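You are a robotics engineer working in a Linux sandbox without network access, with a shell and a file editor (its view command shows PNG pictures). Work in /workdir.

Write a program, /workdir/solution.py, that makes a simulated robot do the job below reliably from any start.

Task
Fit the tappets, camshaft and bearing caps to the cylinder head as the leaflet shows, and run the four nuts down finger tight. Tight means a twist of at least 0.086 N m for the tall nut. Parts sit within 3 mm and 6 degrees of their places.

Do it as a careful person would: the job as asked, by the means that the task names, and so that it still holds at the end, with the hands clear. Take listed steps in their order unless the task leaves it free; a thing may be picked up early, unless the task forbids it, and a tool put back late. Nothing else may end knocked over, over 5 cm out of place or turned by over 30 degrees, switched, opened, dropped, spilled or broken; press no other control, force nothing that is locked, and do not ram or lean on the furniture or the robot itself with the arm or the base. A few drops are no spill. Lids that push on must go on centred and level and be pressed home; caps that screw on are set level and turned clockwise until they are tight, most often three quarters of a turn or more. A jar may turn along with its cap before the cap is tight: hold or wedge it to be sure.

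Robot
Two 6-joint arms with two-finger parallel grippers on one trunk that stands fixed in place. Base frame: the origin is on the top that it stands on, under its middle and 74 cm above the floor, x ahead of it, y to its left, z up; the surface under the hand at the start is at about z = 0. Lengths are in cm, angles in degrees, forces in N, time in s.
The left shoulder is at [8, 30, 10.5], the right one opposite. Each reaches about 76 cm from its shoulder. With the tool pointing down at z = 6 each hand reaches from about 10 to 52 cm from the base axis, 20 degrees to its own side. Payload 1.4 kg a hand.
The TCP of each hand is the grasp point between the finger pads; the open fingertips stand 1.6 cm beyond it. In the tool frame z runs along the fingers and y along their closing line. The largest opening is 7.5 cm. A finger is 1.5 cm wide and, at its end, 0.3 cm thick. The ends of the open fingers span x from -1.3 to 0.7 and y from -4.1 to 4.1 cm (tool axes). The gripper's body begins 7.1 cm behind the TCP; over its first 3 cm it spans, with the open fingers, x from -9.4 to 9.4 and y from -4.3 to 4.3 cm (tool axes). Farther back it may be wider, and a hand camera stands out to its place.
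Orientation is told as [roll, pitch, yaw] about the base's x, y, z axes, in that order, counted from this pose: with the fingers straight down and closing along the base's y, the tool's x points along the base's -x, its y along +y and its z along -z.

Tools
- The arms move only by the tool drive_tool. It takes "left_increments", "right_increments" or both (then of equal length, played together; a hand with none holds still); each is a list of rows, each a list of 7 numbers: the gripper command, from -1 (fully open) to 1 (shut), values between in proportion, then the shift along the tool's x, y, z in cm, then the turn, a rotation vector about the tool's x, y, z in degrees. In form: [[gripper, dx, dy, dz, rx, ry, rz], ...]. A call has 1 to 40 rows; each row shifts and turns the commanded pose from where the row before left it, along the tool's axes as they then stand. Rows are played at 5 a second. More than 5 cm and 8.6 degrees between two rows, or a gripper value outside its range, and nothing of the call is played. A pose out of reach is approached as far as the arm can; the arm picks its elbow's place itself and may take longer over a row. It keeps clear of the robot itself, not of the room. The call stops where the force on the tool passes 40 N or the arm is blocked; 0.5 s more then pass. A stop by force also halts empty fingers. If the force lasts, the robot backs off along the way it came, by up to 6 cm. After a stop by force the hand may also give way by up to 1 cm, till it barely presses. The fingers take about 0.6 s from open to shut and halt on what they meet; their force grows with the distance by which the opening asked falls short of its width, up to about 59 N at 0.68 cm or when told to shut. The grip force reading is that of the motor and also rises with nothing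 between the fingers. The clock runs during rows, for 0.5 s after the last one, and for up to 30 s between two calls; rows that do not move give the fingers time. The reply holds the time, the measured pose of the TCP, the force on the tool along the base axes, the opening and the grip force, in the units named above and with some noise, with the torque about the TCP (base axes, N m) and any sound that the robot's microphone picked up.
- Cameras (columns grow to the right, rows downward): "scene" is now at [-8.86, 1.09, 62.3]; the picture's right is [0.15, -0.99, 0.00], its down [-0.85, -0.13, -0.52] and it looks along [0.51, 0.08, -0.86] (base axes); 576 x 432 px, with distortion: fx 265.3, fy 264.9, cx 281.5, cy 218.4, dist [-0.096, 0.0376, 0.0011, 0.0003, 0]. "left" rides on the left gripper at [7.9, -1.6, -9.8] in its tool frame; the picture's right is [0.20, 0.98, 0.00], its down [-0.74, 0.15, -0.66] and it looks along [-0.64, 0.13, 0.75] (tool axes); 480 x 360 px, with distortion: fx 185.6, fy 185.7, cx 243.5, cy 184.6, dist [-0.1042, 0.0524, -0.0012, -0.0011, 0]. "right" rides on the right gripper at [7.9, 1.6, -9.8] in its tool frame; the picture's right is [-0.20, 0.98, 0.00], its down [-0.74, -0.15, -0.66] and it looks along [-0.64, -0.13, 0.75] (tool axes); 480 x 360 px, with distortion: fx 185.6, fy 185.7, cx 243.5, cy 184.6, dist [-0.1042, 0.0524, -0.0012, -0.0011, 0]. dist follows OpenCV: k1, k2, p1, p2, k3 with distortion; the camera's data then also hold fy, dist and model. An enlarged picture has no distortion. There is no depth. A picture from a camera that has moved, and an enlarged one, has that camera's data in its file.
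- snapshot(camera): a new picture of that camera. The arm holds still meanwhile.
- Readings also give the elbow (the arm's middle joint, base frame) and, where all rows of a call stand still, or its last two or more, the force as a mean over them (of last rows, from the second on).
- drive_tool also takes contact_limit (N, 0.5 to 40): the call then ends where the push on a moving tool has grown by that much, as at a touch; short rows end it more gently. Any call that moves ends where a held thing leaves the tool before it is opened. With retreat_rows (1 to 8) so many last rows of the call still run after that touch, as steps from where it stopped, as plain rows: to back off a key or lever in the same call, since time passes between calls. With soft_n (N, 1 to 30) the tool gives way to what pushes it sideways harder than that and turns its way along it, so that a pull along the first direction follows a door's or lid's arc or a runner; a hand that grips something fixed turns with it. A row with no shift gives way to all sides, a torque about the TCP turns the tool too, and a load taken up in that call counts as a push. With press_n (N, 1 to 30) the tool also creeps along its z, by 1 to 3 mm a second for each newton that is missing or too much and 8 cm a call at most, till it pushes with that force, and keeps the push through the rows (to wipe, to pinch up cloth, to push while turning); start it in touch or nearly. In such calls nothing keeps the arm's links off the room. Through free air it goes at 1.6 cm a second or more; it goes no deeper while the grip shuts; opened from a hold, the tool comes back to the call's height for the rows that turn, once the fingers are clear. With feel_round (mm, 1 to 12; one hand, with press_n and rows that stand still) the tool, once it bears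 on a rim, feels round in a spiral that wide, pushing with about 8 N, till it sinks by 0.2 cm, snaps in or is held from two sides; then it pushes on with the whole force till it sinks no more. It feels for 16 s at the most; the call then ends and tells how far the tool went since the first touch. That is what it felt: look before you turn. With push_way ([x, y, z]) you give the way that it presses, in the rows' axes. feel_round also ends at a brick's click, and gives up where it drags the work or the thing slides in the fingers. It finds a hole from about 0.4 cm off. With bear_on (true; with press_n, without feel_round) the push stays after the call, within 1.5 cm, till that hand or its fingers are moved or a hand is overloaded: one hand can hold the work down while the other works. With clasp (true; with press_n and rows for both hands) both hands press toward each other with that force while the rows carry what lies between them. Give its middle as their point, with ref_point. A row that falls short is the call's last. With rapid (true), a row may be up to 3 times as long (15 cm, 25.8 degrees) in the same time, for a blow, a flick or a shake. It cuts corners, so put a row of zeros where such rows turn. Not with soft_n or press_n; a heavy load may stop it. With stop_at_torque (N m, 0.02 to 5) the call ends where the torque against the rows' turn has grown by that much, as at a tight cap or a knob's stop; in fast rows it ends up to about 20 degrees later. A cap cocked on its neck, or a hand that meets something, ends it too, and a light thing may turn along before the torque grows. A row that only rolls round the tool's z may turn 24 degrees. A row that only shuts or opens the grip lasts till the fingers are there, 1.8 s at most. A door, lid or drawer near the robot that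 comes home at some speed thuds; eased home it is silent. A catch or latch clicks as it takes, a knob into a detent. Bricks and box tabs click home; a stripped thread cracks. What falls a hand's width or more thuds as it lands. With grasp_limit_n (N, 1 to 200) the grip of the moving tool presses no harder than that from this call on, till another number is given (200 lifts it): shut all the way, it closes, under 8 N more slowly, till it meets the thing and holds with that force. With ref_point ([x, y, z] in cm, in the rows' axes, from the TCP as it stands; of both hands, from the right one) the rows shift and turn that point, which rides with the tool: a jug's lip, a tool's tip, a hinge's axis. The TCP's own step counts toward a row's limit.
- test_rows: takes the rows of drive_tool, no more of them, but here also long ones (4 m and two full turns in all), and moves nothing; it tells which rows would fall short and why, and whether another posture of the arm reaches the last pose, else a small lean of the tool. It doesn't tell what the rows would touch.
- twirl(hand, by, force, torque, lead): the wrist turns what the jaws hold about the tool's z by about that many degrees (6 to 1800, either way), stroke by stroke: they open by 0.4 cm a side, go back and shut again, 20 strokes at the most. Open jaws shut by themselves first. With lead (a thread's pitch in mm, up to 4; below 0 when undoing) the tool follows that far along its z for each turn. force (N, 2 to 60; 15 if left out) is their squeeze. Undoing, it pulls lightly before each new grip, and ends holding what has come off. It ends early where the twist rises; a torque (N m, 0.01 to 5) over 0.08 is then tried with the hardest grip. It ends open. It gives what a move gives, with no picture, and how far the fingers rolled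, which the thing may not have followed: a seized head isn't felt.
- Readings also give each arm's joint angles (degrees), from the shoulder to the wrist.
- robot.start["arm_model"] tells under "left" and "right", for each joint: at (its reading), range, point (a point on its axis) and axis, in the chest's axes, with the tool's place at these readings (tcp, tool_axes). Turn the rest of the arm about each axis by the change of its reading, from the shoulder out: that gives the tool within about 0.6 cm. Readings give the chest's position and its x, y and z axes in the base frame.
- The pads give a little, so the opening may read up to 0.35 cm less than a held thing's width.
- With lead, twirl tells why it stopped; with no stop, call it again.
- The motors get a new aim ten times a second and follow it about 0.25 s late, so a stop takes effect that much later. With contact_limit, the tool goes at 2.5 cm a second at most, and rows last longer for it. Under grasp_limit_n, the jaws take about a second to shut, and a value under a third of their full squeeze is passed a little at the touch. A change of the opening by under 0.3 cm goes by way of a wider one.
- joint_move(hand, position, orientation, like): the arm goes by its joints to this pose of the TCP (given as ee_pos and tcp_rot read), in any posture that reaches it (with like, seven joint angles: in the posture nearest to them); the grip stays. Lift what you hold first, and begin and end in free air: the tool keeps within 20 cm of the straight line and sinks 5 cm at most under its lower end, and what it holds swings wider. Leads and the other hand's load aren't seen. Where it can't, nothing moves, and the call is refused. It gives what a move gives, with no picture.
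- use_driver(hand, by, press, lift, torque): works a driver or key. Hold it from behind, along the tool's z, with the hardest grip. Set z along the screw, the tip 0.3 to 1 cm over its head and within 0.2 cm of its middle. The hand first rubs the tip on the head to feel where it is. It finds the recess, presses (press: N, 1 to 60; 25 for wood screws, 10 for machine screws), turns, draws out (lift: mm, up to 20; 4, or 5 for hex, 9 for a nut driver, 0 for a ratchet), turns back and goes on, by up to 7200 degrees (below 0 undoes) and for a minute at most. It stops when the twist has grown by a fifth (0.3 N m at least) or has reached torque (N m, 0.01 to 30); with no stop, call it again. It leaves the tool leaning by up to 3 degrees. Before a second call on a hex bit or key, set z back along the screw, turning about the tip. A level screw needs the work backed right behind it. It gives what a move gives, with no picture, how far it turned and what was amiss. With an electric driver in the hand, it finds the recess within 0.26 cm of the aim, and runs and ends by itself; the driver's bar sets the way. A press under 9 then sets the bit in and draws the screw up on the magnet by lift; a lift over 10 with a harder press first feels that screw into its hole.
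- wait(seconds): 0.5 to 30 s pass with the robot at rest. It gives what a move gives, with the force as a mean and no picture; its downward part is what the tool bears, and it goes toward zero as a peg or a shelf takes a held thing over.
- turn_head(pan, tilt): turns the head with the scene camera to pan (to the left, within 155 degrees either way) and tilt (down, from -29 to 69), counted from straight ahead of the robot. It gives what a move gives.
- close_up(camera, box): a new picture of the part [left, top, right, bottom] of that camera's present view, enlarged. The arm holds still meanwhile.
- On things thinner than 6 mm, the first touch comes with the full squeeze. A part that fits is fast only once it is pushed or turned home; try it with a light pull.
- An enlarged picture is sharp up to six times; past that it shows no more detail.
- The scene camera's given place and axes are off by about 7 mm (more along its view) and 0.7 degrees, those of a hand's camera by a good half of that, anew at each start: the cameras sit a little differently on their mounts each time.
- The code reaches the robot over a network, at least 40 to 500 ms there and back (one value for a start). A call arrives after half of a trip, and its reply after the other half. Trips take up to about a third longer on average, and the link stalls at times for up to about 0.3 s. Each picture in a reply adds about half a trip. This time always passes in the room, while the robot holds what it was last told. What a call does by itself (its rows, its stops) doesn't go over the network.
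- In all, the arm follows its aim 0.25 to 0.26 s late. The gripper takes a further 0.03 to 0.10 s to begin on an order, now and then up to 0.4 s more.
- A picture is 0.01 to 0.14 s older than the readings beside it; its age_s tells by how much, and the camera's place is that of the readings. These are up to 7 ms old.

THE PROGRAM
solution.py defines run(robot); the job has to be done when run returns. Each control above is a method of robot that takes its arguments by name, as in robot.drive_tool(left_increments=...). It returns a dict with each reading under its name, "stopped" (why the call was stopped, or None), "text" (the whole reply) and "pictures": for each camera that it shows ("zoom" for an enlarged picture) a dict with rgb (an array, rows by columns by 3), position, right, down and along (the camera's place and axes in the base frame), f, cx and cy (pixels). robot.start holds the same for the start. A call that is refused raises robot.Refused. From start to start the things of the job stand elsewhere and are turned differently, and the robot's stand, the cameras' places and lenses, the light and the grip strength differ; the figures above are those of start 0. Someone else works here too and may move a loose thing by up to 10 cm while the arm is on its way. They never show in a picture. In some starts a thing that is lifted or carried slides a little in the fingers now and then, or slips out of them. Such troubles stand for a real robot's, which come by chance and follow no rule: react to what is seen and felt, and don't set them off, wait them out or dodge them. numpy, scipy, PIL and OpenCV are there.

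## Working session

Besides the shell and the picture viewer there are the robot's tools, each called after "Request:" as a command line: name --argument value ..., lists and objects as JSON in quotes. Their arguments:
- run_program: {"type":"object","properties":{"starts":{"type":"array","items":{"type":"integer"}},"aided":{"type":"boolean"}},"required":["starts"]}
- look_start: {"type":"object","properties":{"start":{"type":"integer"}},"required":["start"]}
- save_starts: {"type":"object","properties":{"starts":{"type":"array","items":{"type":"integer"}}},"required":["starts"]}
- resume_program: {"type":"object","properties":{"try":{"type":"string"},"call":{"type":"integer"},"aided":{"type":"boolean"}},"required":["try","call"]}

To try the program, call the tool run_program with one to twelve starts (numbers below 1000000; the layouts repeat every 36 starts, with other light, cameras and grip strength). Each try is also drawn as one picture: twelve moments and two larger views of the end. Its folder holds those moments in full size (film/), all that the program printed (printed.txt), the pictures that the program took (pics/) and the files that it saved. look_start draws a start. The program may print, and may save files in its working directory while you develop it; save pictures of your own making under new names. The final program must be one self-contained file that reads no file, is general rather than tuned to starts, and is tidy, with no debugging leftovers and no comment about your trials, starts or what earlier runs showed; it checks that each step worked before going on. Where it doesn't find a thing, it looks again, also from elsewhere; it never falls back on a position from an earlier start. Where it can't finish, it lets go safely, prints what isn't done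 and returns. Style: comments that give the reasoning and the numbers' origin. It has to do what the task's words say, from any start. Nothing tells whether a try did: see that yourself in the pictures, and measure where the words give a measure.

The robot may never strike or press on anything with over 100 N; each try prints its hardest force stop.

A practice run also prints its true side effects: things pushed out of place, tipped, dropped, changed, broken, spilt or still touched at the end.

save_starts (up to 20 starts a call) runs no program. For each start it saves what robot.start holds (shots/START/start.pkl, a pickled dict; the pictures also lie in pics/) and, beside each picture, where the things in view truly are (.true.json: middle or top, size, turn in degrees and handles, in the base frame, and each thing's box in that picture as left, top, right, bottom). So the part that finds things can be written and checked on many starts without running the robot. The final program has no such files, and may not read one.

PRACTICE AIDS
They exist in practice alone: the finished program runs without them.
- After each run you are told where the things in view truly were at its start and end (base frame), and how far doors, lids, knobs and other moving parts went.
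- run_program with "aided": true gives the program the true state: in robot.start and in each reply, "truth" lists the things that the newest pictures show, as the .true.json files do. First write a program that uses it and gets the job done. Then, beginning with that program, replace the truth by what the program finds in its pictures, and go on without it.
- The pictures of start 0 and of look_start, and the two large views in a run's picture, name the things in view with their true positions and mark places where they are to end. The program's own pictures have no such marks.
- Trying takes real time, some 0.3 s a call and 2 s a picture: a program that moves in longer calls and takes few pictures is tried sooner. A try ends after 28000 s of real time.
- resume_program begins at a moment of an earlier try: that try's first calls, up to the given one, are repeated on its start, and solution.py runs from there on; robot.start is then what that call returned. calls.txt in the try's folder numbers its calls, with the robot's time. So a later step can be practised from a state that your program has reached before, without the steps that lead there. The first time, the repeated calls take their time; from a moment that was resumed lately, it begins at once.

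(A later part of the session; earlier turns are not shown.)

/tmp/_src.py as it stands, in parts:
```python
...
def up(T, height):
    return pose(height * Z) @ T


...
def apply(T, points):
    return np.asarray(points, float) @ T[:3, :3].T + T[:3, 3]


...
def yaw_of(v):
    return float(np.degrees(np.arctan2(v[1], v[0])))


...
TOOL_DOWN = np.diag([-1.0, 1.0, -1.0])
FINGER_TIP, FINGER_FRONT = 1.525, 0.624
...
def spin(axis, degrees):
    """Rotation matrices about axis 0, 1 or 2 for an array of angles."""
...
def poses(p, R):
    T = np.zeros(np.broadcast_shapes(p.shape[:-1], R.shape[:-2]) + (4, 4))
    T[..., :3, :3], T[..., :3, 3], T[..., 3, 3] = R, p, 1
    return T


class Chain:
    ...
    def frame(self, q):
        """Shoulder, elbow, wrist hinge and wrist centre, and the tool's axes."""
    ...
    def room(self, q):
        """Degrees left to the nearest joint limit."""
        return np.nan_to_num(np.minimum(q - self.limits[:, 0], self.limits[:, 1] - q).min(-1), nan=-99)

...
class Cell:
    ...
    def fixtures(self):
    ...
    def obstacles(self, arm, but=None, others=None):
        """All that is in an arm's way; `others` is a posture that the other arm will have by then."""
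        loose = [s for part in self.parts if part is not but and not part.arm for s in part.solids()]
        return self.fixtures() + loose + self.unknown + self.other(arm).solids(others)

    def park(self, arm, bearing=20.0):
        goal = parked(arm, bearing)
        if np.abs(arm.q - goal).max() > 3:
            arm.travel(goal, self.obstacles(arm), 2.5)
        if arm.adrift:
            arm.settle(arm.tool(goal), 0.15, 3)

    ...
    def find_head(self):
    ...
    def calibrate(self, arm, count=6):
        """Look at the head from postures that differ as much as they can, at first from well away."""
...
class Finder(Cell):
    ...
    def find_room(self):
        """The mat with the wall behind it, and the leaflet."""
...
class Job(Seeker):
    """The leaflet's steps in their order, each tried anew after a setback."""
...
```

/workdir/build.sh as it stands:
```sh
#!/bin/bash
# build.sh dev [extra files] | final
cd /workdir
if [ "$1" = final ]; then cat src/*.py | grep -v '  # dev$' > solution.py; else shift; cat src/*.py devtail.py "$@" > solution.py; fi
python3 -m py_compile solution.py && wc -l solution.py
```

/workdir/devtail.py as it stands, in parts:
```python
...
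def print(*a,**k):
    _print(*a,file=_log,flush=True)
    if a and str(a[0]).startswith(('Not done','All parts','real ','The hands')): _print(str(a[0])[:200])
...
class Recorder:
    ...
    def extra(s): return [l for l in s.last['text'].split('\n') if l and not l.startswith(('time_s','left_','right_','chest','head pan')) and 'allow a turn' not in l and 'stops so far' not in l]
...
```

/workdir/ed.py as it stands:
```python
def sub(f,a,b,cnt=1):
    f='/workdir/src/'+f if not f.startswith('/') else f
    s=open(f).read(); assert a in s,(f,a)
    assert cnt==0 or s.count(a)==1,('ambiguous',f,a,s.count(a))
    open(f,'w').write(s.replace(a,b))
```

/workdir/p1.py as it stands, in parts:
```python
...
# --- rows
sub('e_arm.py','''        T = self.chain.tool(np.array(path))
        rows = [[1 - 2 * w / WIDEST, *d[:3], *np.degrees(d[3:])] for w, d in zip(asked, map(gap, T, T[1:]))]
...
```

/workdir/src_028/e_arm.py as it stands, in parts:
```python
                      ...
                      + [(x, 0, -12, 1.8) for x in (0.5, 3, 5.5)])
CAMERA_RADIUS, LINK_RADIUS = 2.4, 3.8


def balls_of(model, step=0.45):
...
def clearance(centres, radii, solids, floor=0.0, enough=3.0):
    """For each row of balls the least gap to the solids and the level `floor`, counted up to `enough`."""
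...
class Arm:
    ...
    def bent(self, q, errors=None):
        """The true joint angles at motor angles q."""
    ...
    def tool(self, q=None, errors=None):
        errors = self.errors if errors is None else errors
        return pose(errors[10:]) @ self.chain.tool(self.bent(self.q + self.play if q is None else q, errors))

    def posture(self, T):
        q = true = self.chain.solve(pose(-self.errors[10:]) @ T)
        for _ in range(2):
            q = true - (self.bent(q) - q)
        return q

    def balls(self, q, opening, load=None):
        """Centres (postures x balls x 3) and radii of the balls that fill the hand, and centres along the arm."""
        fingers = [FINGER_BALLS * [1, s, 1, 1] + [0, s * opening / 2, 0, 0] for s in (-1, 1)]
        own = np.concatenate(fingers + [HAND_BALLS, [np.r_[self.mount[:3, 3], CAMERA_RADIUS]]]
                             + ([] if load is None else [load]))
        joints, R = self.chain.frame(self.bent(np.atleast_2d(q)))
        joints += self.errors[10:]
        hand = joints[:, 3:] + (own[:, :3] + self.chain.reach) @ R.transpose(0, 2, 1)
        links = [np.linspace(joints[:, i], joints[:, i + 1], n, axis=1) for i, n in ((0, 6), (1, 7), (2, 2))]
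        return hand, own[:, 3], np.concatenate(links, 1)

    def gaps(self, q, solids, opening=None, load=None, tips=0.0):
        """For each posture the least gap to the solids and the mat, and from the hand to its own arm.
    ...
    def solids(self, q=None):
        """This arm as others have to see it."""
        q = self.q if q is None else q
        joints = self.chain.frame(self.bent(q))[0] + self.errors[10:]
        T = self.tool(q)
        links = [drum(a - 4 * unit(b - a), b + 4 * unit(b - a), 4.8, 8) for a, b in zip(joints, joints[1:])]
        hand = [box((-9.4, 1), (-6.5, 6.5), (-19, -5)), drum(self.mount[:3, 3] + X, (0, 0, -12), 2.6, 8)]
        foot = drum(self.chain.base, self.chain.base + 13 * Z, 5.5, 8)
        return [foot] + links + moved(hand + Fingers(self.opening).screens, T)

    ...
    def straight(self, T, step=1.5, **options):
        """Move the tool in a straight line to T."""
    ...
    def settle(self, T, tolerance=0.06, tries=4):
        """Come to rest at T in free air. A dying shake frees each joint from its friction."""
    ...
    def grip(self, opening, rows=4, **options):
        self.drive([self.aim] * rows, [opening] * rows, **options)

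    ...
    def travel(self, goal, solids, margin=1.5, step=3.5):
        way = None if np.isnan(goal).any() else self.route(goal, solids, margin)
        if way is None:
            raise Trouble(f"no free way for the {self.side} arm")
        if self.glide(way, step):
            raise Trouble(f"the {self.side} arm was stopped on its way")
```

View /workdir/v/a.png

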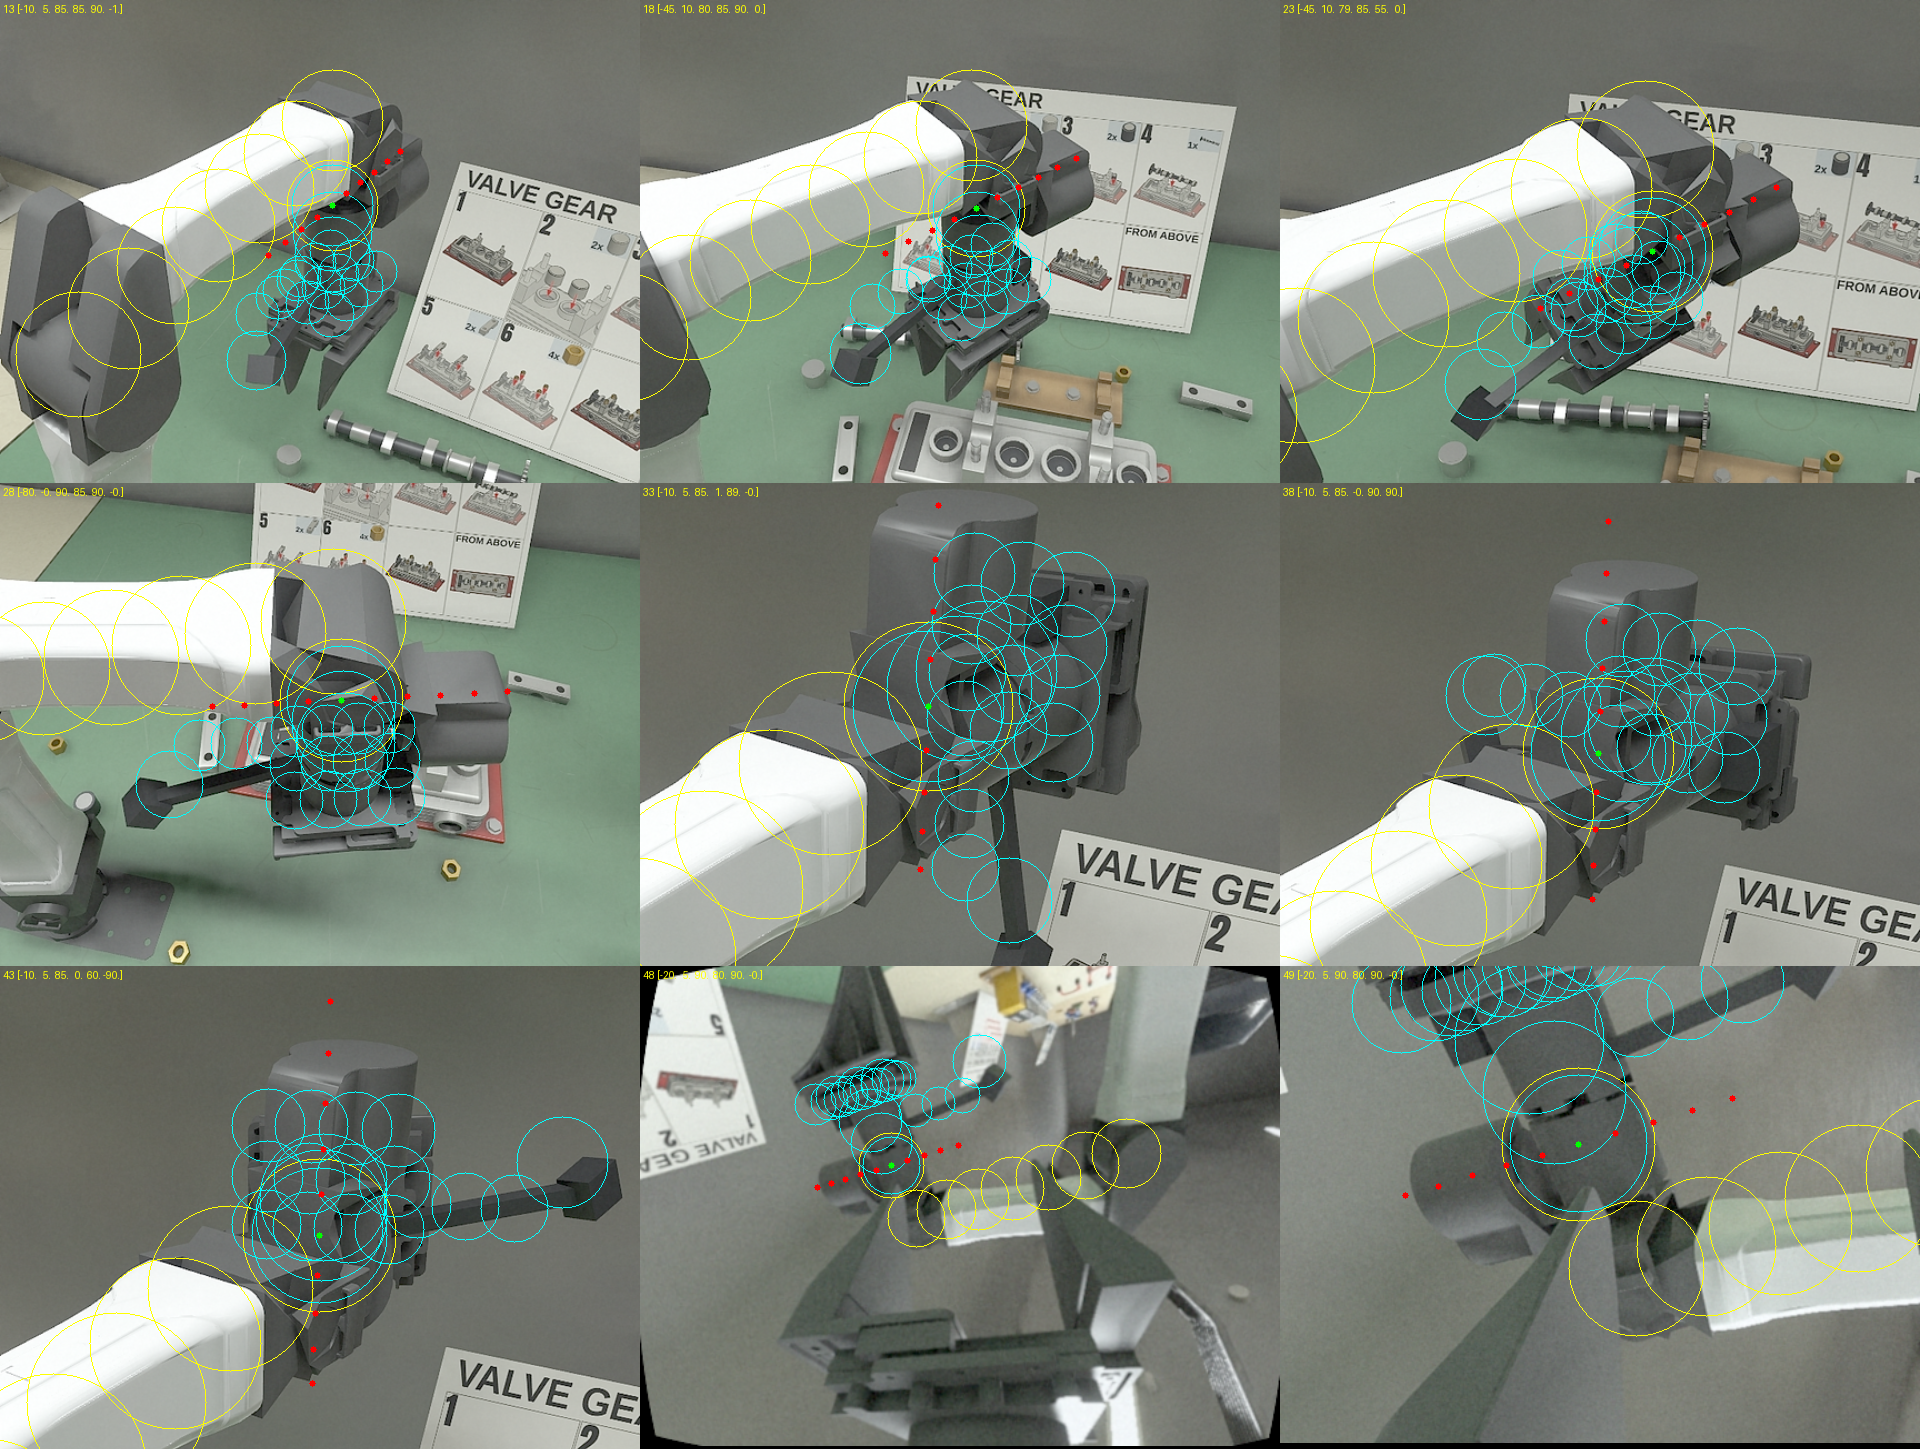

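```bash
cd /workdir && python3 - <<'E'
from ed import sub
sub('e_arm.py','''CAMERA_RADIUS, LINK_RADIUS = 2.4, 3.8
''','''CAMERA_RADIUS, LINK_RADIUS = 2.4, 3.8
MOTOR = 10.0  # the motor of the sideways hinge sticks out this far along that hinge's axis, as pictures of it show
''')
sub('e_arm.py','''        joints, R = self.chain.frame(self.bent(np.atleast_2d(q)))
        joints += self.errors[10:]
        hand = joints[:, 3:] + (own[:, :3] + self.chain.reach) @ R.transpose(0, 2, 1)
        links = [np.linspace(joints[:, i], joints[:, i + 1], n, axis=1) for i, n in ((0, 6), (1, 7), (2, 2))]
        return''','''        joints, R = self.skeleton(np.atleast_2d(q), MOTOR - 3)
        hand = joints[:, 3:4] + (own[:, :3] + self.chain.reach) @ R.transpose(0, 2, 1)
        links = [np.linspace(joints[:, i], joints[:, i + 1], n, axis=1) for i, n in enumerate((6, 7, 2, 3))]
        return''')
sub('e_arm.py','''    def balls(self, q, opening, load=None):
''','''    def skeleton(self, q, motor):
        """The true places of the joints and of a point so far along the wrist's motor, and the tool's axes."""
        q = self.bent(q)
        joints, R = self.chain.frame(q)
        end = joints[..., 3, :] - motor * (R @ spin(2, -q[..., 5]))[..., 0]
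        return np.concatenate([joints, end[..., None, :]], -2) + self.errors[10:], R

    def balls(self, q, opening, load=None):
''')
sub('e_arm.py','''        joints = self.chain.frame(self.bent(q))[0] + self.errors[10:]
        T = self.tool(q)
''','''        joints, T = self.skeleton(q, MOTOR - 4)[0], self.tool(q)
''')
E
cat > e16.py <<'E'

def run(robot):
    robot=Recorder(robot); job=Job(robot)
    for arm in job.arms.values(): job.park(arm)
    job.find_head(); job.find_room()
    arm=job.arms['left']; job.calibrate(arm); job.park(arm)
    for q in ([-65,-2,133,70,111,-31],[-65.3,1.4,135.2,65.3,111,-30.7],[-66,5,137,60,111,-30]):
        links=arm.balls(np.array(q,float),3.34)[2]
        print('gap of links',q,clearance(links[:,2:],LINK_RADIUS,job.fixtures()))
    arm.grip(0.3,4)
    for x,y in ((5.3,21.3),(8.2,21.3),(2.6,21.3),(5.3,19.0),(10.3,21.3),(5.3,38.7),(5.3,41.0)):
        best=None
        for lean in (-10,-15,-20,-25,-30):
            pts=np.array([(x,y,z) for z in (12.,7.,3.)])
            b=yaw_of(pts[0]-arm.chain.base)
            R=spin(2,b)@spin(1,-lean)@TOOL_DOWN
            T=poses(pts-R@[0,0,FINGER_TIP],R); q=arm.posture(T)
            if arm.chain.room(q).min()>2 and (best is None or arm.gaps(q,[]).min()>best[0]): best=(arm.gaps(q,[]).min(),T[0],lean)
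        if best is None: print('no posture',x,y); continue
        T=best[1]
        try: arm.travel(arm.posture(T),job.obstacles(arm))
        except Trouble as t: print(x,y,t); continue
        arm.settle(T,0.15,2)
        for k in range(1,21):
            goal=up(T,-0.5*k); stopped=arm.straight(goal,0.5)
            miss=(arm.tool()-goal)[:3,3]; tip=apply(arm.tool(),FINGER_TIP*Z)
            if stopped or miss[2]>0.3 or np.hypot(*miss[:2])>0.45: break
        print('PROBE',x,y,'lean',best[2],'tip',tip,'miss',miss,'F',robot.last['left_contact_force'],stopped,robot.extra())
        arm.straight(T); arm.settle(T,0.2,2)
    job.park(arm)
E
./build.sh dev e16.py
```

```text
2866 solution.py
```

Request:
run_program --starts '[83]' --aided true

```text
start 83: the program ran to its end; ended at 127 s after 94 calls; force stops 0; side effects: none; picture: runs/031_start83/film.png
truly, at the start (base frame, cm): small black tappet middle [36.3, -43.3, 1.3], turned 159.0 degrees; large bright tappet middle [25.0, -33.3, 1.3], turned -160.0 degrees; large bright tappet middle [35.1, 29.0, 1.3], turned -26.0 degrees; bearing cap middle [26.0, 21.6, 0.9], turned 104.0 degrees; bearing cap middle [41.7, -20.3, 0.9], turned -7.0 degrees; camshaft middle [43.6, 16.0, 2.0], turned 95.0 degrees; tall nut middle [3.6, 17.3, 0.7], turned -171.0 degrees; tall nut middle [43.6, -9.2, 0.7], turned 70.0 degrees; tall nut middle [16.0, -8.7, 0.7], turned 15.0 degrees; leaflet middle [61.9, 3.0, 13.3], turned -89.0 degrees
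truly, at the end (base frame, cm): small black tappet middle [36.3, -43.3, 1.3], turned 159.0 degrees; large bright tappet middle [25.0, -33.3, 1.3], turned -160.0 degrees; large bright tappet middle [35.1, 29.0, 1.3], turned -26.0 degrees; small black tappet middle [15.1, 32.9, 1.3], turned -130.0 degrees; bearing cap middle [26.0, 21.6, 0.9], turned 104.0 degrees; bearing cap middle [41.7, -20.3, 0.9], turned -7.0 degrees; camshaft middle [43.6, 16.0, 2.0], turned 95.0 degrees; tall nut middle [21.7, 40.6, 0.7], turned -24.0 degrees; tall nut middle [3.6, 17.3, 0.7], turned -171.0 degrees; tall nut middle [43.6, -9.2, 0.7], turned 70.0 degrees; tall nut middle [16.0, -8.7, 0.7], turned 15.0 degrees
```

```bash
cd /workdir && grep -v sees runs/031_start83/dev.txt | cut -c1-260
```

```text
gap of links [-65, -2, 133, 70, 111, -31] [ 1.27]
gap of links [-65.3, 1.4, 135.2, 65.3, 111, -30.7] [ 0.76]
gap of links [-66, 5, 137, 60, 111, -30] [ 0.33]
no posture 5.3 21.3
no posture 8.2 21.3
   52 !! ["left hand out of reach, approached as far as the arm can: row 2 (row 2: the arm would meet the robot's body; short by 0.3 cm and 0.0 degrees)"]
PROBE 2.6 21.3 lean -10 tip [  2.59  21.31   6.65] miss [-0.01  0.01  0.65] F [-3.0, -2.4, 4.9] True ["left hand out of reach, approached as far as the arm can: row 2 (row 2: the arm would meet the robot's body; short by 0.3 cm and 0.0 degrees)"]
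PROBE 5.3 19.0 lean -10 tip [  5.25  18.98   5.70] miss [-0.05 -0.02  0.70] F [-0.4, -0.7, 10.4] False []
no posture 10.3 21.3
no posture 5.3 38.7
   90 !! ["left hand out of reach, approached as far as the arm can: row 1 (row 1: the arm would meet the robot's body; short by 0.4 cm and 0.0 degrees)"]
PROBE 5.3 41.0 lean -10 tip [  5.30  40.83   5.89] miss [-0.00 -0.16  0.38] F [-1.4, -0.7, 2.3] True ["left hand out of reach, approached as far as the arm can: row 1 (row 1: the arm would meet the robot's body; short by 0.4 cm and 0.0 degrees)"]
```

```bash
cd /workdir && python3 - <<'E'
s=open('e16.py').read()
s=s.replace("for x,y in ((5.3,21.3),(8.2,21.3),(2.6,21.3),(5.3,19.0),(10.3,21.3),(5.3,38.7),(5.3,41.0)):","for x,y in ((5.3,20.6),(8.2,20.8),(2.6,20.8),(5.3,19.0),(5.3,18.0),(10.2,21.0),(11.2,21),(0.8,21.0),(5.3,39.4),(5.3,41.0)):")
s=s.replace("for lean in (-10,-15,-20,-25,-30):","for lean,roll in itertools.product((0,-5,-10,-15,-20,-25,-30),(-110,-90,90,110)):")
s=s.replace("R=spin(2,b)@spin(1,-lean)@TOOL_DOWN","R=spin(2,b)@spin(1,-lean)@TOOL_DOWN@spin(2,roll)")
s=s.replace("T[0],lean)","T[0],(lean,roll,arm.gaps(q,[]).round(1),q[1].round()))")
s=s.replace("for z in (12.,7.,3.)","for z in (10.,7.,4.)").replace("range(1,21)","range(1,17)").replace("miss[2]>0.3 ","miss[2]>0.25 ")
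open('e16.py','w').write(s)
E
./build.sh dev e16.py
```

```text
2866 solution.py
```

Request:
run_program --starts '[83]' --aided true

```text
start 83: the program ran to its end; ended at 259 s after 207 calls; force stops 0; side effects: none; picture: runs/032_start83/film.png
truly, at the start (base frame, cm): small black tappet middle [36.3, -43.3, 1.3], turned 159.0 degrees; large bright tappet middle [25.0, -33.3, 1.3], turned -160.0 degrees; large bright tappet middle [35.1, 29.0, 1.3], turned -26.0 degrees; bearing cap middle [26.0, 21.6, 0.9], turned 104.0 degrees; bearing cap middle [41.7, -20.3, 0.9], turned -7.0 degrees; camshaft middle [43.6, 16.0, 2.0], turned 95.0 degrees; tall nut middle [3.6, 17.3, 0.7], turned -171.0 degrees; tall nut middle [43.6, -9.2, 0.7], turned 70.0 degrees; tall nut middle [16.0, -8.7, 0.7], turned 15.0 degrees; leaflet middle [61.9, 3.0, 13.3], turned -89.0 degrees
truly, at the end (base frame, cm): small black tappet middle [36.3, -43.3, 1.3], turned 159.0 degrees; large bright tappet middle [25.0, -33.3, 1.3], turned -160.0 degrees; large bright tappet middle [35.1, 29.0, 1.3], turned -26.0 degrees; small black tappet middle [15.1, 32.9, 1.3], turned -130.0 degrees; bearing cap middle [26.0, 21.6, 0.9], turned 104.0 degrees; bearing cap middle [41.7, -20.3, 0.9], turned -7.0 degrees; camshaft middle [43.6, 16.0, 2.0], turned 95.0 degrees; tall nut middle [21.7, 40.6, 0.7], turned -24.0 degrees; tall nut middle [3.6, 17.3, 0.7], turned -171.0 degrees; tall nut middle [43.6, -9.2, 0.7], turned 70.0 degrees; tall nut middle [16.0, -8.7, 0.7], turned 15.0 degrees
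```

```bash
cd /workdir && grep -v "sees\|!!" runs/032_start83/dev.txt | cut -c1-330
```

```text
gap of links [-65, -2, 133, 70, 111, -31] [ 1.27]
gap of links [-65.3, 1.4, 135.2, 65.3, 111, -30.7] [ 0.74]
gap of links [-66, 5, 137, 60, 111, -30] [ 0.33]
PROBE 5.3 20.6 lean (-10, 90, array([ 1.10,  0.60,  0.10]), array([-117.00,  -27.00,  134.00,   79.00,   95.00,   72.00])) tip [  5.27  20.64   6.28] miss [-0.03  0.03  0.28] F [1.6, -1.1, 2.2] False []
PROBE 8.2 20.8 lean (-10, 90, array([ 0.80,  0.30, -0.20]), array([-100.00,  -28.00,  135.00,   79.00,   95.00,   71.00])) tip [  8.19  20.84   6.31] miss [-0.00  0.05  0.31] F [-2.0, 1.5, -0.7] True ["left hand out of reach, approached as far as the arm can: row 1 (row 1: the arm would meet the robot's body; short by 0.4 cm and
PROBE 2.6 20.8 lean (-10, 90, array([ 1.80,  1.20,  0.70]), array([-132.00,  -26.00,  133.00,   78.00,   95.00,   73.00])) tip [  2.58  20.78   5.91] miss [-0.01 -0.01  0.41] F [-1.2, -1.7, 5.5] False []
PROBE 5.3 19.0 lean (-10, 90, array([ 2.70,  2.10,  1.60]), array([-114.00,  -23.00,  132.00,   77.00,   95.00,   74.00])) tip [  5.31  19.06   5.75] miss [ 0.00  0.05  0.25] F [-2.9, -1.5, 5.8] False []
PROBE 5.3 18.0 lean (-15, 90, array([ 3.00,  3.00,  3.00]), array([-111.00,  -16.00,  128.00,   78.00,   96.00,   77.00])) tip [  5.25  17.86   2.09] miss [-0.05 -0.14  0.09] F [-2.2, -1.5, 2.7] False []
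PROBE 10.2 21.0 lean (-10, 90, array([ 1.10,  0.60,  0.00]), array([-88.00, -27.00, 134.00,  79.00,  95.00,  72.00])) tip [ 10.19  20.90   6.15] miss [-0.01 -0.10  0.65] F [0.3, -0.1, 1.5] True ["left hand out of reach, approached as far as the arm can: row 2 (row 2: the arm would meet the robot's body; short by 0.4 cm and 0.0 d
PROBE 11.2 21 lean (-10, 90, array([ 1.40,  0.90,  0.40]), array([-82.00, -26.00, 134.00,  78.00,  95.00,  72.00])) tip [ 11.25  20.69   1.96] miss [ 0.05 -0.30 -0.04] F [-1.9, -0.6, 1.8] False []
PROBE 0.8 21.0 lean (-10, 90, array([ 2.50,  1.90,  1.40]), array([-140.00,  -24.00,  133.00,   77.00,   95.00,   74.00])) tip [  0.82  21.00   1.99] miss [ 0.01 -0.01 -0.01] F [0.1, -2.0, 1.7] False []
PROBE 5.3 39.4 lean (-10, -90, array([ 0.70,  0.40,  0.00]), array([118.00, -28.00, 135.00,  79.00,  87.00, -62.00])) tip [  5.33  39.23   6.07] miss [ 0.03 -0.16  0.57] F [-1.0, 0.3, 1.3] True ["left hand out of reach, approached as far as the arm can: row 2 (row 2: the arm would meet the robot's body; short by 0.3 cm and 0.0 d
PROBE 5.3 41.0 lean (-10, -90, array([ 2.30,  1.90,  1.50]), array([115.00, -24.00, 133.00,  78.00,  87.00, -64.00])) tip [  5.20  41.36   2.08] miss [-0.10  0.34  0.08] F [-2.1, 0.4, 2.5] False []
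```

```bash
cd /workdir && grep -n "MOTOR\|LINK_RADIUS\|STAND" src/*.py; cat p1.py | head -70; ls shots | tr '\n' ' '; awk '$1+0>=125 && $1+0<=330' runs/028_start83/dev.txt | grep -v "sees" | cut -c1-220 | head -40; sed -n '125,182p' runs/028_start83/calls.txt | cut -c1-100 | awk '{print $1,$2,$3,$4}' | tr '\n' ';' | cut -c1-1500
```

```text
src/e_arm.py:26:CAMERA_RADIUS, LINK_RADIUS = 2.4, 3.8
src/e_arm.py:27:MOTOR = 10.0  # the motor of the sideways hinge sticks out this far along that hinge's axis, as pictures of it show
src/e_arm.py:148:        joints, R = self.skeleton(np.atleast_2d(q), MOTOR - 3)
src/e_arm.py:163:        return np.minimum.reduce([clearance(hand, radii, solids, floor), clearance(links[:, 2:], LINK_RADIUS, solids),
src/e_arm.py:164:                                  from_own.min(-1) - LINK_RADIUS - 2.5])
src/e_arm.py:169:        joints, T = self.skeleton(q, MOTOR - 4)[0], self.tool(q)
src/g_cell.py:7:STAND = [drum((0, 0, 0), (0, 0, 5), 5.3, 12), drum((0, 0, 0), (-8, 0, 36), 2.6, 8)]
src/g_cell.py:8:STAND += [box((-35, -9), (-1.5, 1.5), (0, 45))]
src/g_cell.py:9:STAND += [box((1.5, 9.1), (y - 10.2, y + 10.2), (0, 0.8)) for y in (-30, 30)]
src/g_cell.py:105:        solids = list(STAND)
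from ed import sub
# --- rows
sub('e_arm.py','''        T = self.chain.tool(np.array(path))
        rows = [[1 - 2 * w / WIDEST, *d[:3], *np.degrees(d[3:])] for w, d in zip(asked, map(gap, T, T[1:]))]
        for first in range(0, len(rows), 40):
            chunk = np.array(rows[first:first + 40]).tolist()
''','''        rows, self.left_over = self.rows(path, asked)
        for first in range(0, len(rows), 40):
            chunk = rows[first:first + 40]
''')
sub('e_arm.py','''    def drive(self, aims,''','''    def rows(self, postures, openings):
        """The rows through postures, and what their rounding leaves over. The robot counts in hundredths, and
        rows add up, so each row makes good the rounding of the one before."""
        tools, scale = self.chain.tool(np.array(postures)), np.r_[1, 1, 1, np.degrees([1, 1, 1])]
        T, rows = tools[0] @ self.left_over, []
        for target, opening in zip(tools[1:], openings):
            row = (gap(T, target) * scale).round(2)
            T = nudge(T, row / scale)
            rows.append([float(1 - 2 * opening / WIDEST), *row.tolist()])
        return rows, inv(tools[-1]) @ T

    def allows(self, postures, opening):
        """Whether the robot's own guard against touching itself lets the arm go through these postures."""
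        path = np.r_[np.linspace(self.aim, postures[0], 7), postures[1:]]
        reply = self.robot.test_rows(**{self.side + "_increments": self.rows(path, [opening] * len(path))[0]})
        return f"{len(path) - 1} (row" not in reply["text"]

    def drive(self, aims,''')
sub('e_arm.py','''        self.asked = WIDEST
''','''        self.asked, self.left_over = WIDEST, np.eye(4)
''')
sub('e_arm.py','''LEVERS = np.radians(''','''def drawn_back(T, distance):
    """Tool poses moved as nearly upward as they can be without a finger brushing what lies between the two."""
    way = unit(Z - T[..., 2:3, 1] * T[..., :3, 1])
    return poses(T[..., :3, 3] + distance * way, T[..., :3, :3])


LEVERS = np.radians(''')
# --- models
sub('g_cell.py','''        self.tight = False
''','''        self.snug = self.tight = False  # of a nut: the twist has begun to rise, and has been checked
''')
sub('g_cell.py','''            fit = search(view, self.head_model, [T], prior_of(0.7, 1.5), 1.0, screens, 2, middle)
        self.shown(view, self.head_model, fit, screens)  # dev
        if fit.score < 0.6 or fit.count < 100:
''','''            # Fitted parts may hide most of it; the calibration then has to make up for what does not show.
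            point = middle if near is None else apply(inv(self.head), near)
            prior = prior_of(0.7, 1.5) if near is None else prior_at(T, 0.15, 0.5, point)
            fit = search(view, self.head_model, [T], prior, 1.0 if near is None else 0.5, screens, 2, point)
        self.shown(view, self.head_model, fit, screens)  # dev
        if fit.score < 0.6 or fit.count < (100 if near is None else 20):
''')
# --- planner
sub('i_plan.py','''    Near full stretch the joints' friction moves the tool the most, so that costs too.
    """
    q = arm.posture(np.array([tools, up(tools, RISE)]))
    room = arm.chain.room(q).min(0)
    stretch = np.clip(70 - q[0, ..., 2], 0, None) / 50
    return np.where(room > 2, 3 / np.maximum(room, 2) + np.abs(q[0, ..., 5]) / 150 + stretch, np.inf)
''','''    Near full stretch the joints' friction moves the tool the most, so that costs too, and so does a low hand.
    """
    q = arm.posture(np.array([tools, up(tools, RISE), drawn_back(tools, RISE)]))
    room = arm.chain.room(q).min(0)
    stretch = np.clip(70 - q[0, ..., 2], 0, None) / 50
    low = np.clip(np.degrees(np.arccos(np.clip(-tools[..., 2, 2], -1, 1))) - 30, 0, None) / 20
    return np.where(room > 2, 3 / np.maximum(room, 2) + np.abs(q[0, ..., 5]) / 150 + stretch + low, np.inf)
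''')
sub('i_plan.py','''    """What tool poses cost by how near the hand comes to other things on its way down."""
    costs = np.zeros(len(tools))
    for height in (0, RISE / 4, RISE / 2, RISE):
0 1 10 11 12 13 14 15 16 17 18 19 2 3 4 5 6 7 8 9 128 t137 move large tappet right 4.38 [ 24.75 -33.26  -0.01] the large tappet at -2.4 cm lean 0.00 [-11.00  -5.00 132.00  51.00  89.00   1.00] [ 54.00  25.00  81.00  72.00  89.00   6.00] 
   133 stage err [-0.09 -0.04 -0.05] [ 0.12  0.26  0.00] F [ 0.00 -1.00  2.00] op 4.5 0.1
   135 stage err [-0.03 -0.04 -0.16] [ 0.07  0.41 -0.02] F [-1.00  0.00  3.00] op 4.5 0.1
   136 shut err [-0.12 -0.08 -0.20] [ 0.28  0.50  0.08] F [-1.00 -0.00  3.00] op 2.76 59.9
   137 lifted  F [-1.00  0.00 -3.00] op 2.76 60.0
   148 hover err [ 0.06  0.01 -0.19] [-0.02  0.04  0.17] F [ 3.00  5.00  0.00] op 2.76 60.3
   150 peck err [ 0.10 -0.07 -0.65] [ 0.27 -0.17  0.21] F [ 2.00  4.00  0.00] op 2.76 59.9
   150 seat err [ 0.10 -0.07  0.15] [ 0.27 -0.17  0.21] F [ 2.00  4.00  0.00] op 2.76 59.9
154 t164    seat off [-0.00  0.02 -0.09] [ 0.00 -0.52 -0.00] [('large b', [26.0, -2.1, 7.3], -85.0, 0)]
157 t169 move small tappet right 4.36 [ 36.11 -43.35  -0.10] the small tappet at -9.6 cm lean 8.00 [-25.00  16.00 107.00  46.00  90.00   2.00] [ 47.00   4.00 106.00  59.00  89.00  -1.00] 
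   162 stage err [-0.11 -0.04 -0.17] [ 0.14  0.25  0.09] F [-0.00 -1.00  3.00] op 3.96 0.1
   164 stage err [-0.15  0.05 -0.26] [-0.15  0.29 -0.11] F [ 0.00 -1.00  2.00] op 3.96 0.1
   165 shut err [-0.15  0.07 -0.26] [-0.09  0.39  0.18] F [ 0.00 -1.00  1.00] op 2.28 60.1
   166 lifted  F [ 3.00 -2.00 -2.00] op 2.28 60.2
   174 hover err [-0.00 -0.03 -0.02] [ 0.02  0.16  0.08] F [-0.00 -0.00  1.00] op 2.28 59.5
   175 peck err [ 0.02 -0.02 -0.73] [ 0.05  0.16  0.08] F [-0.00  2.00  4.00] op 2.28 60.1
   175 seat err [ 0.02 -0.02 -0.08] [ 0.05  0.16  0.08] F [-0.00  2.00  4.00] op 2.28 60.1
179 t191    seat off [-0.00 -0.00 -0.04] [ 0.37  0.03 -0.00] [('small b', [26.0, -9.3, 7.3], -126.0, 0)]
182 t194 TROUBLE at ['step', 'fit_next'] [('left', array([ 26.06,  36.82,  16.13])), ('right', array([ 25.94, -37.03,  16.32]))] 
205 t219 viewpoint right 515 ['small tappet'] 
214 t226 viewpoint left 368 ['small tappet'] 
218 t230 survey: missing [] head [ 25.98   0.36] -0.14 cpu 35.31 
218 t230 TROUBLE at ['step', 'fit_next'] [('left', array([ 25.95,  36.90,  15.85])), ('right', array([ 25.87, -37.07,  16.33]))] 
243 t257 viewpoint left 513 ['small tappet'] 
251 t262 viewpoint right 388 ['small tappet'] 
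259 t268 viewpoint left 272 ['small tappet'] 
271 t281 viewpoint right 239 ['small tappet'] 
279 t290 viewpoint left 232 ['small tappet'] 
290 t303 viewpoint right 227 ['small tappet'] 
296 t308 survey: missing [] head [ 25.98   0.36] -0.14 cpu 64.88 
297 t308 move small tappet left 10.00 [15.07 32.82 -0.16] the small tappet at 9.6 cm lean 30.00 [ 28.00  12.00 133.00  68.00  89.00 -21.00] [-21.00  12.00 108.00  69.00 118.00 -59.00] 
   302 stage err [-0.15  0.07  0.13] [-0.33  0.38  0.23] F [ 1.00 -1.00  2.00] op 3.16 0.0
   304 stage err [-0.22 -0.11  0.12] [-0.09  0.48  0.09] F [ 0.00 -1.00  2.00] op 3.16 0.1
   305 shut err [-0.47 -0.24  0.44] [-0.59  1.53  0.18] F [-0.00 -2.00  4.00] op 2.34 59.9
   306 lifted  F [-0.00 -0.00 -3.00] op 2.32 60.1
   316 hover err [-0.04  0.02 -0.11] [-0.26 -0.11 -0.04] F [ 2.00  1.00  1.00] op 2.26 60.0
   317 peck err [ 0.01 -0.01 -0.58] [-0.03 -0.10 -0.16] F [-3.00  2.00  0.00] op 2.26 59.8
   318 seat err [ 0.02 -0.02  0.05] [ 0.05 -0.09 -0.07] F [ 1.00  0.00  2.00] op 2.26 59.9
322 t335    seat off [-0.04  0.00 -0.06] [-0.14  0.23  0.00] [('small b', [26.0, 9.9, 7.3], -121.0, 0)]
325 t339 move camshaft left 4.77 [ 43.54  17.35   1.79] the camshaft lean 19.65 [ -19.00   32.00   83.00   70.00   80.00 -109.00] [-61.00   6.00 101.00  50.00  91.00  35.00] 
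125 132.4 s test_rows;126 136.7 s drive_tool;127 136.9 s close_up;128 137.3 s test_rows;129 138.6 s drive_tool;130 138.7 s test_rows;131 140.2 s drive_tool;132 140.3 s close_up;133 141.6 s drive_tool;134 141.7 s close_up;135 142.8 s drive_tool;136 144.6 s drive_tool;137 145.8 s drive_tool;138 146.0 s close_up;139 146.5 s test_rows;140 150.3 s drive_tool;141 150.5 s close_up;142 150.8 s close_up;143 151.8 s drive_tool;144 152.0 s close_up;145 153.8 s drive_tool;146 155.4 s drive_tool;147 157.1 s drive_tool;148 158.7 s drive_tool;149 160.2 s drive_tool;150 161.0 s drive_tool;151 162.5 s drive_tool;152 163.7 s drive_tool;153 163.9 s close_up;154 164.2 s close_up;155 164.7 s test_rows;156 169.1 s drive_tool;157 169.4 s close_up;158 171.3 s drive_tool;159 171.4 s test_rows;160 173.3 s drive_tool;161 173.4 s close_up;162 174.7 s drive_tool;163 174.8 s close_up;164 175.9 s drive_tool;165 177.7 s drive_tool;166 179.0 s drive_tool;167 179.1 s close_up;168 179.5 s test_rows;169 182.8 s drive_tool;170 182.9 s close_up;171 183.3 s close_up;172 184.3 s drive_tool;173 184.4 s close_up;174 186.2 s drive_tool;175 187.7 s drive_tool;176 189.6 s drive_tool;177 190.8 s drive_tool;178 190.9 s close_up;179 191.2 s close_up;180 191.6 s test_rows;181 194.5 s drive_tool;182 194.7 s close_up;
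```

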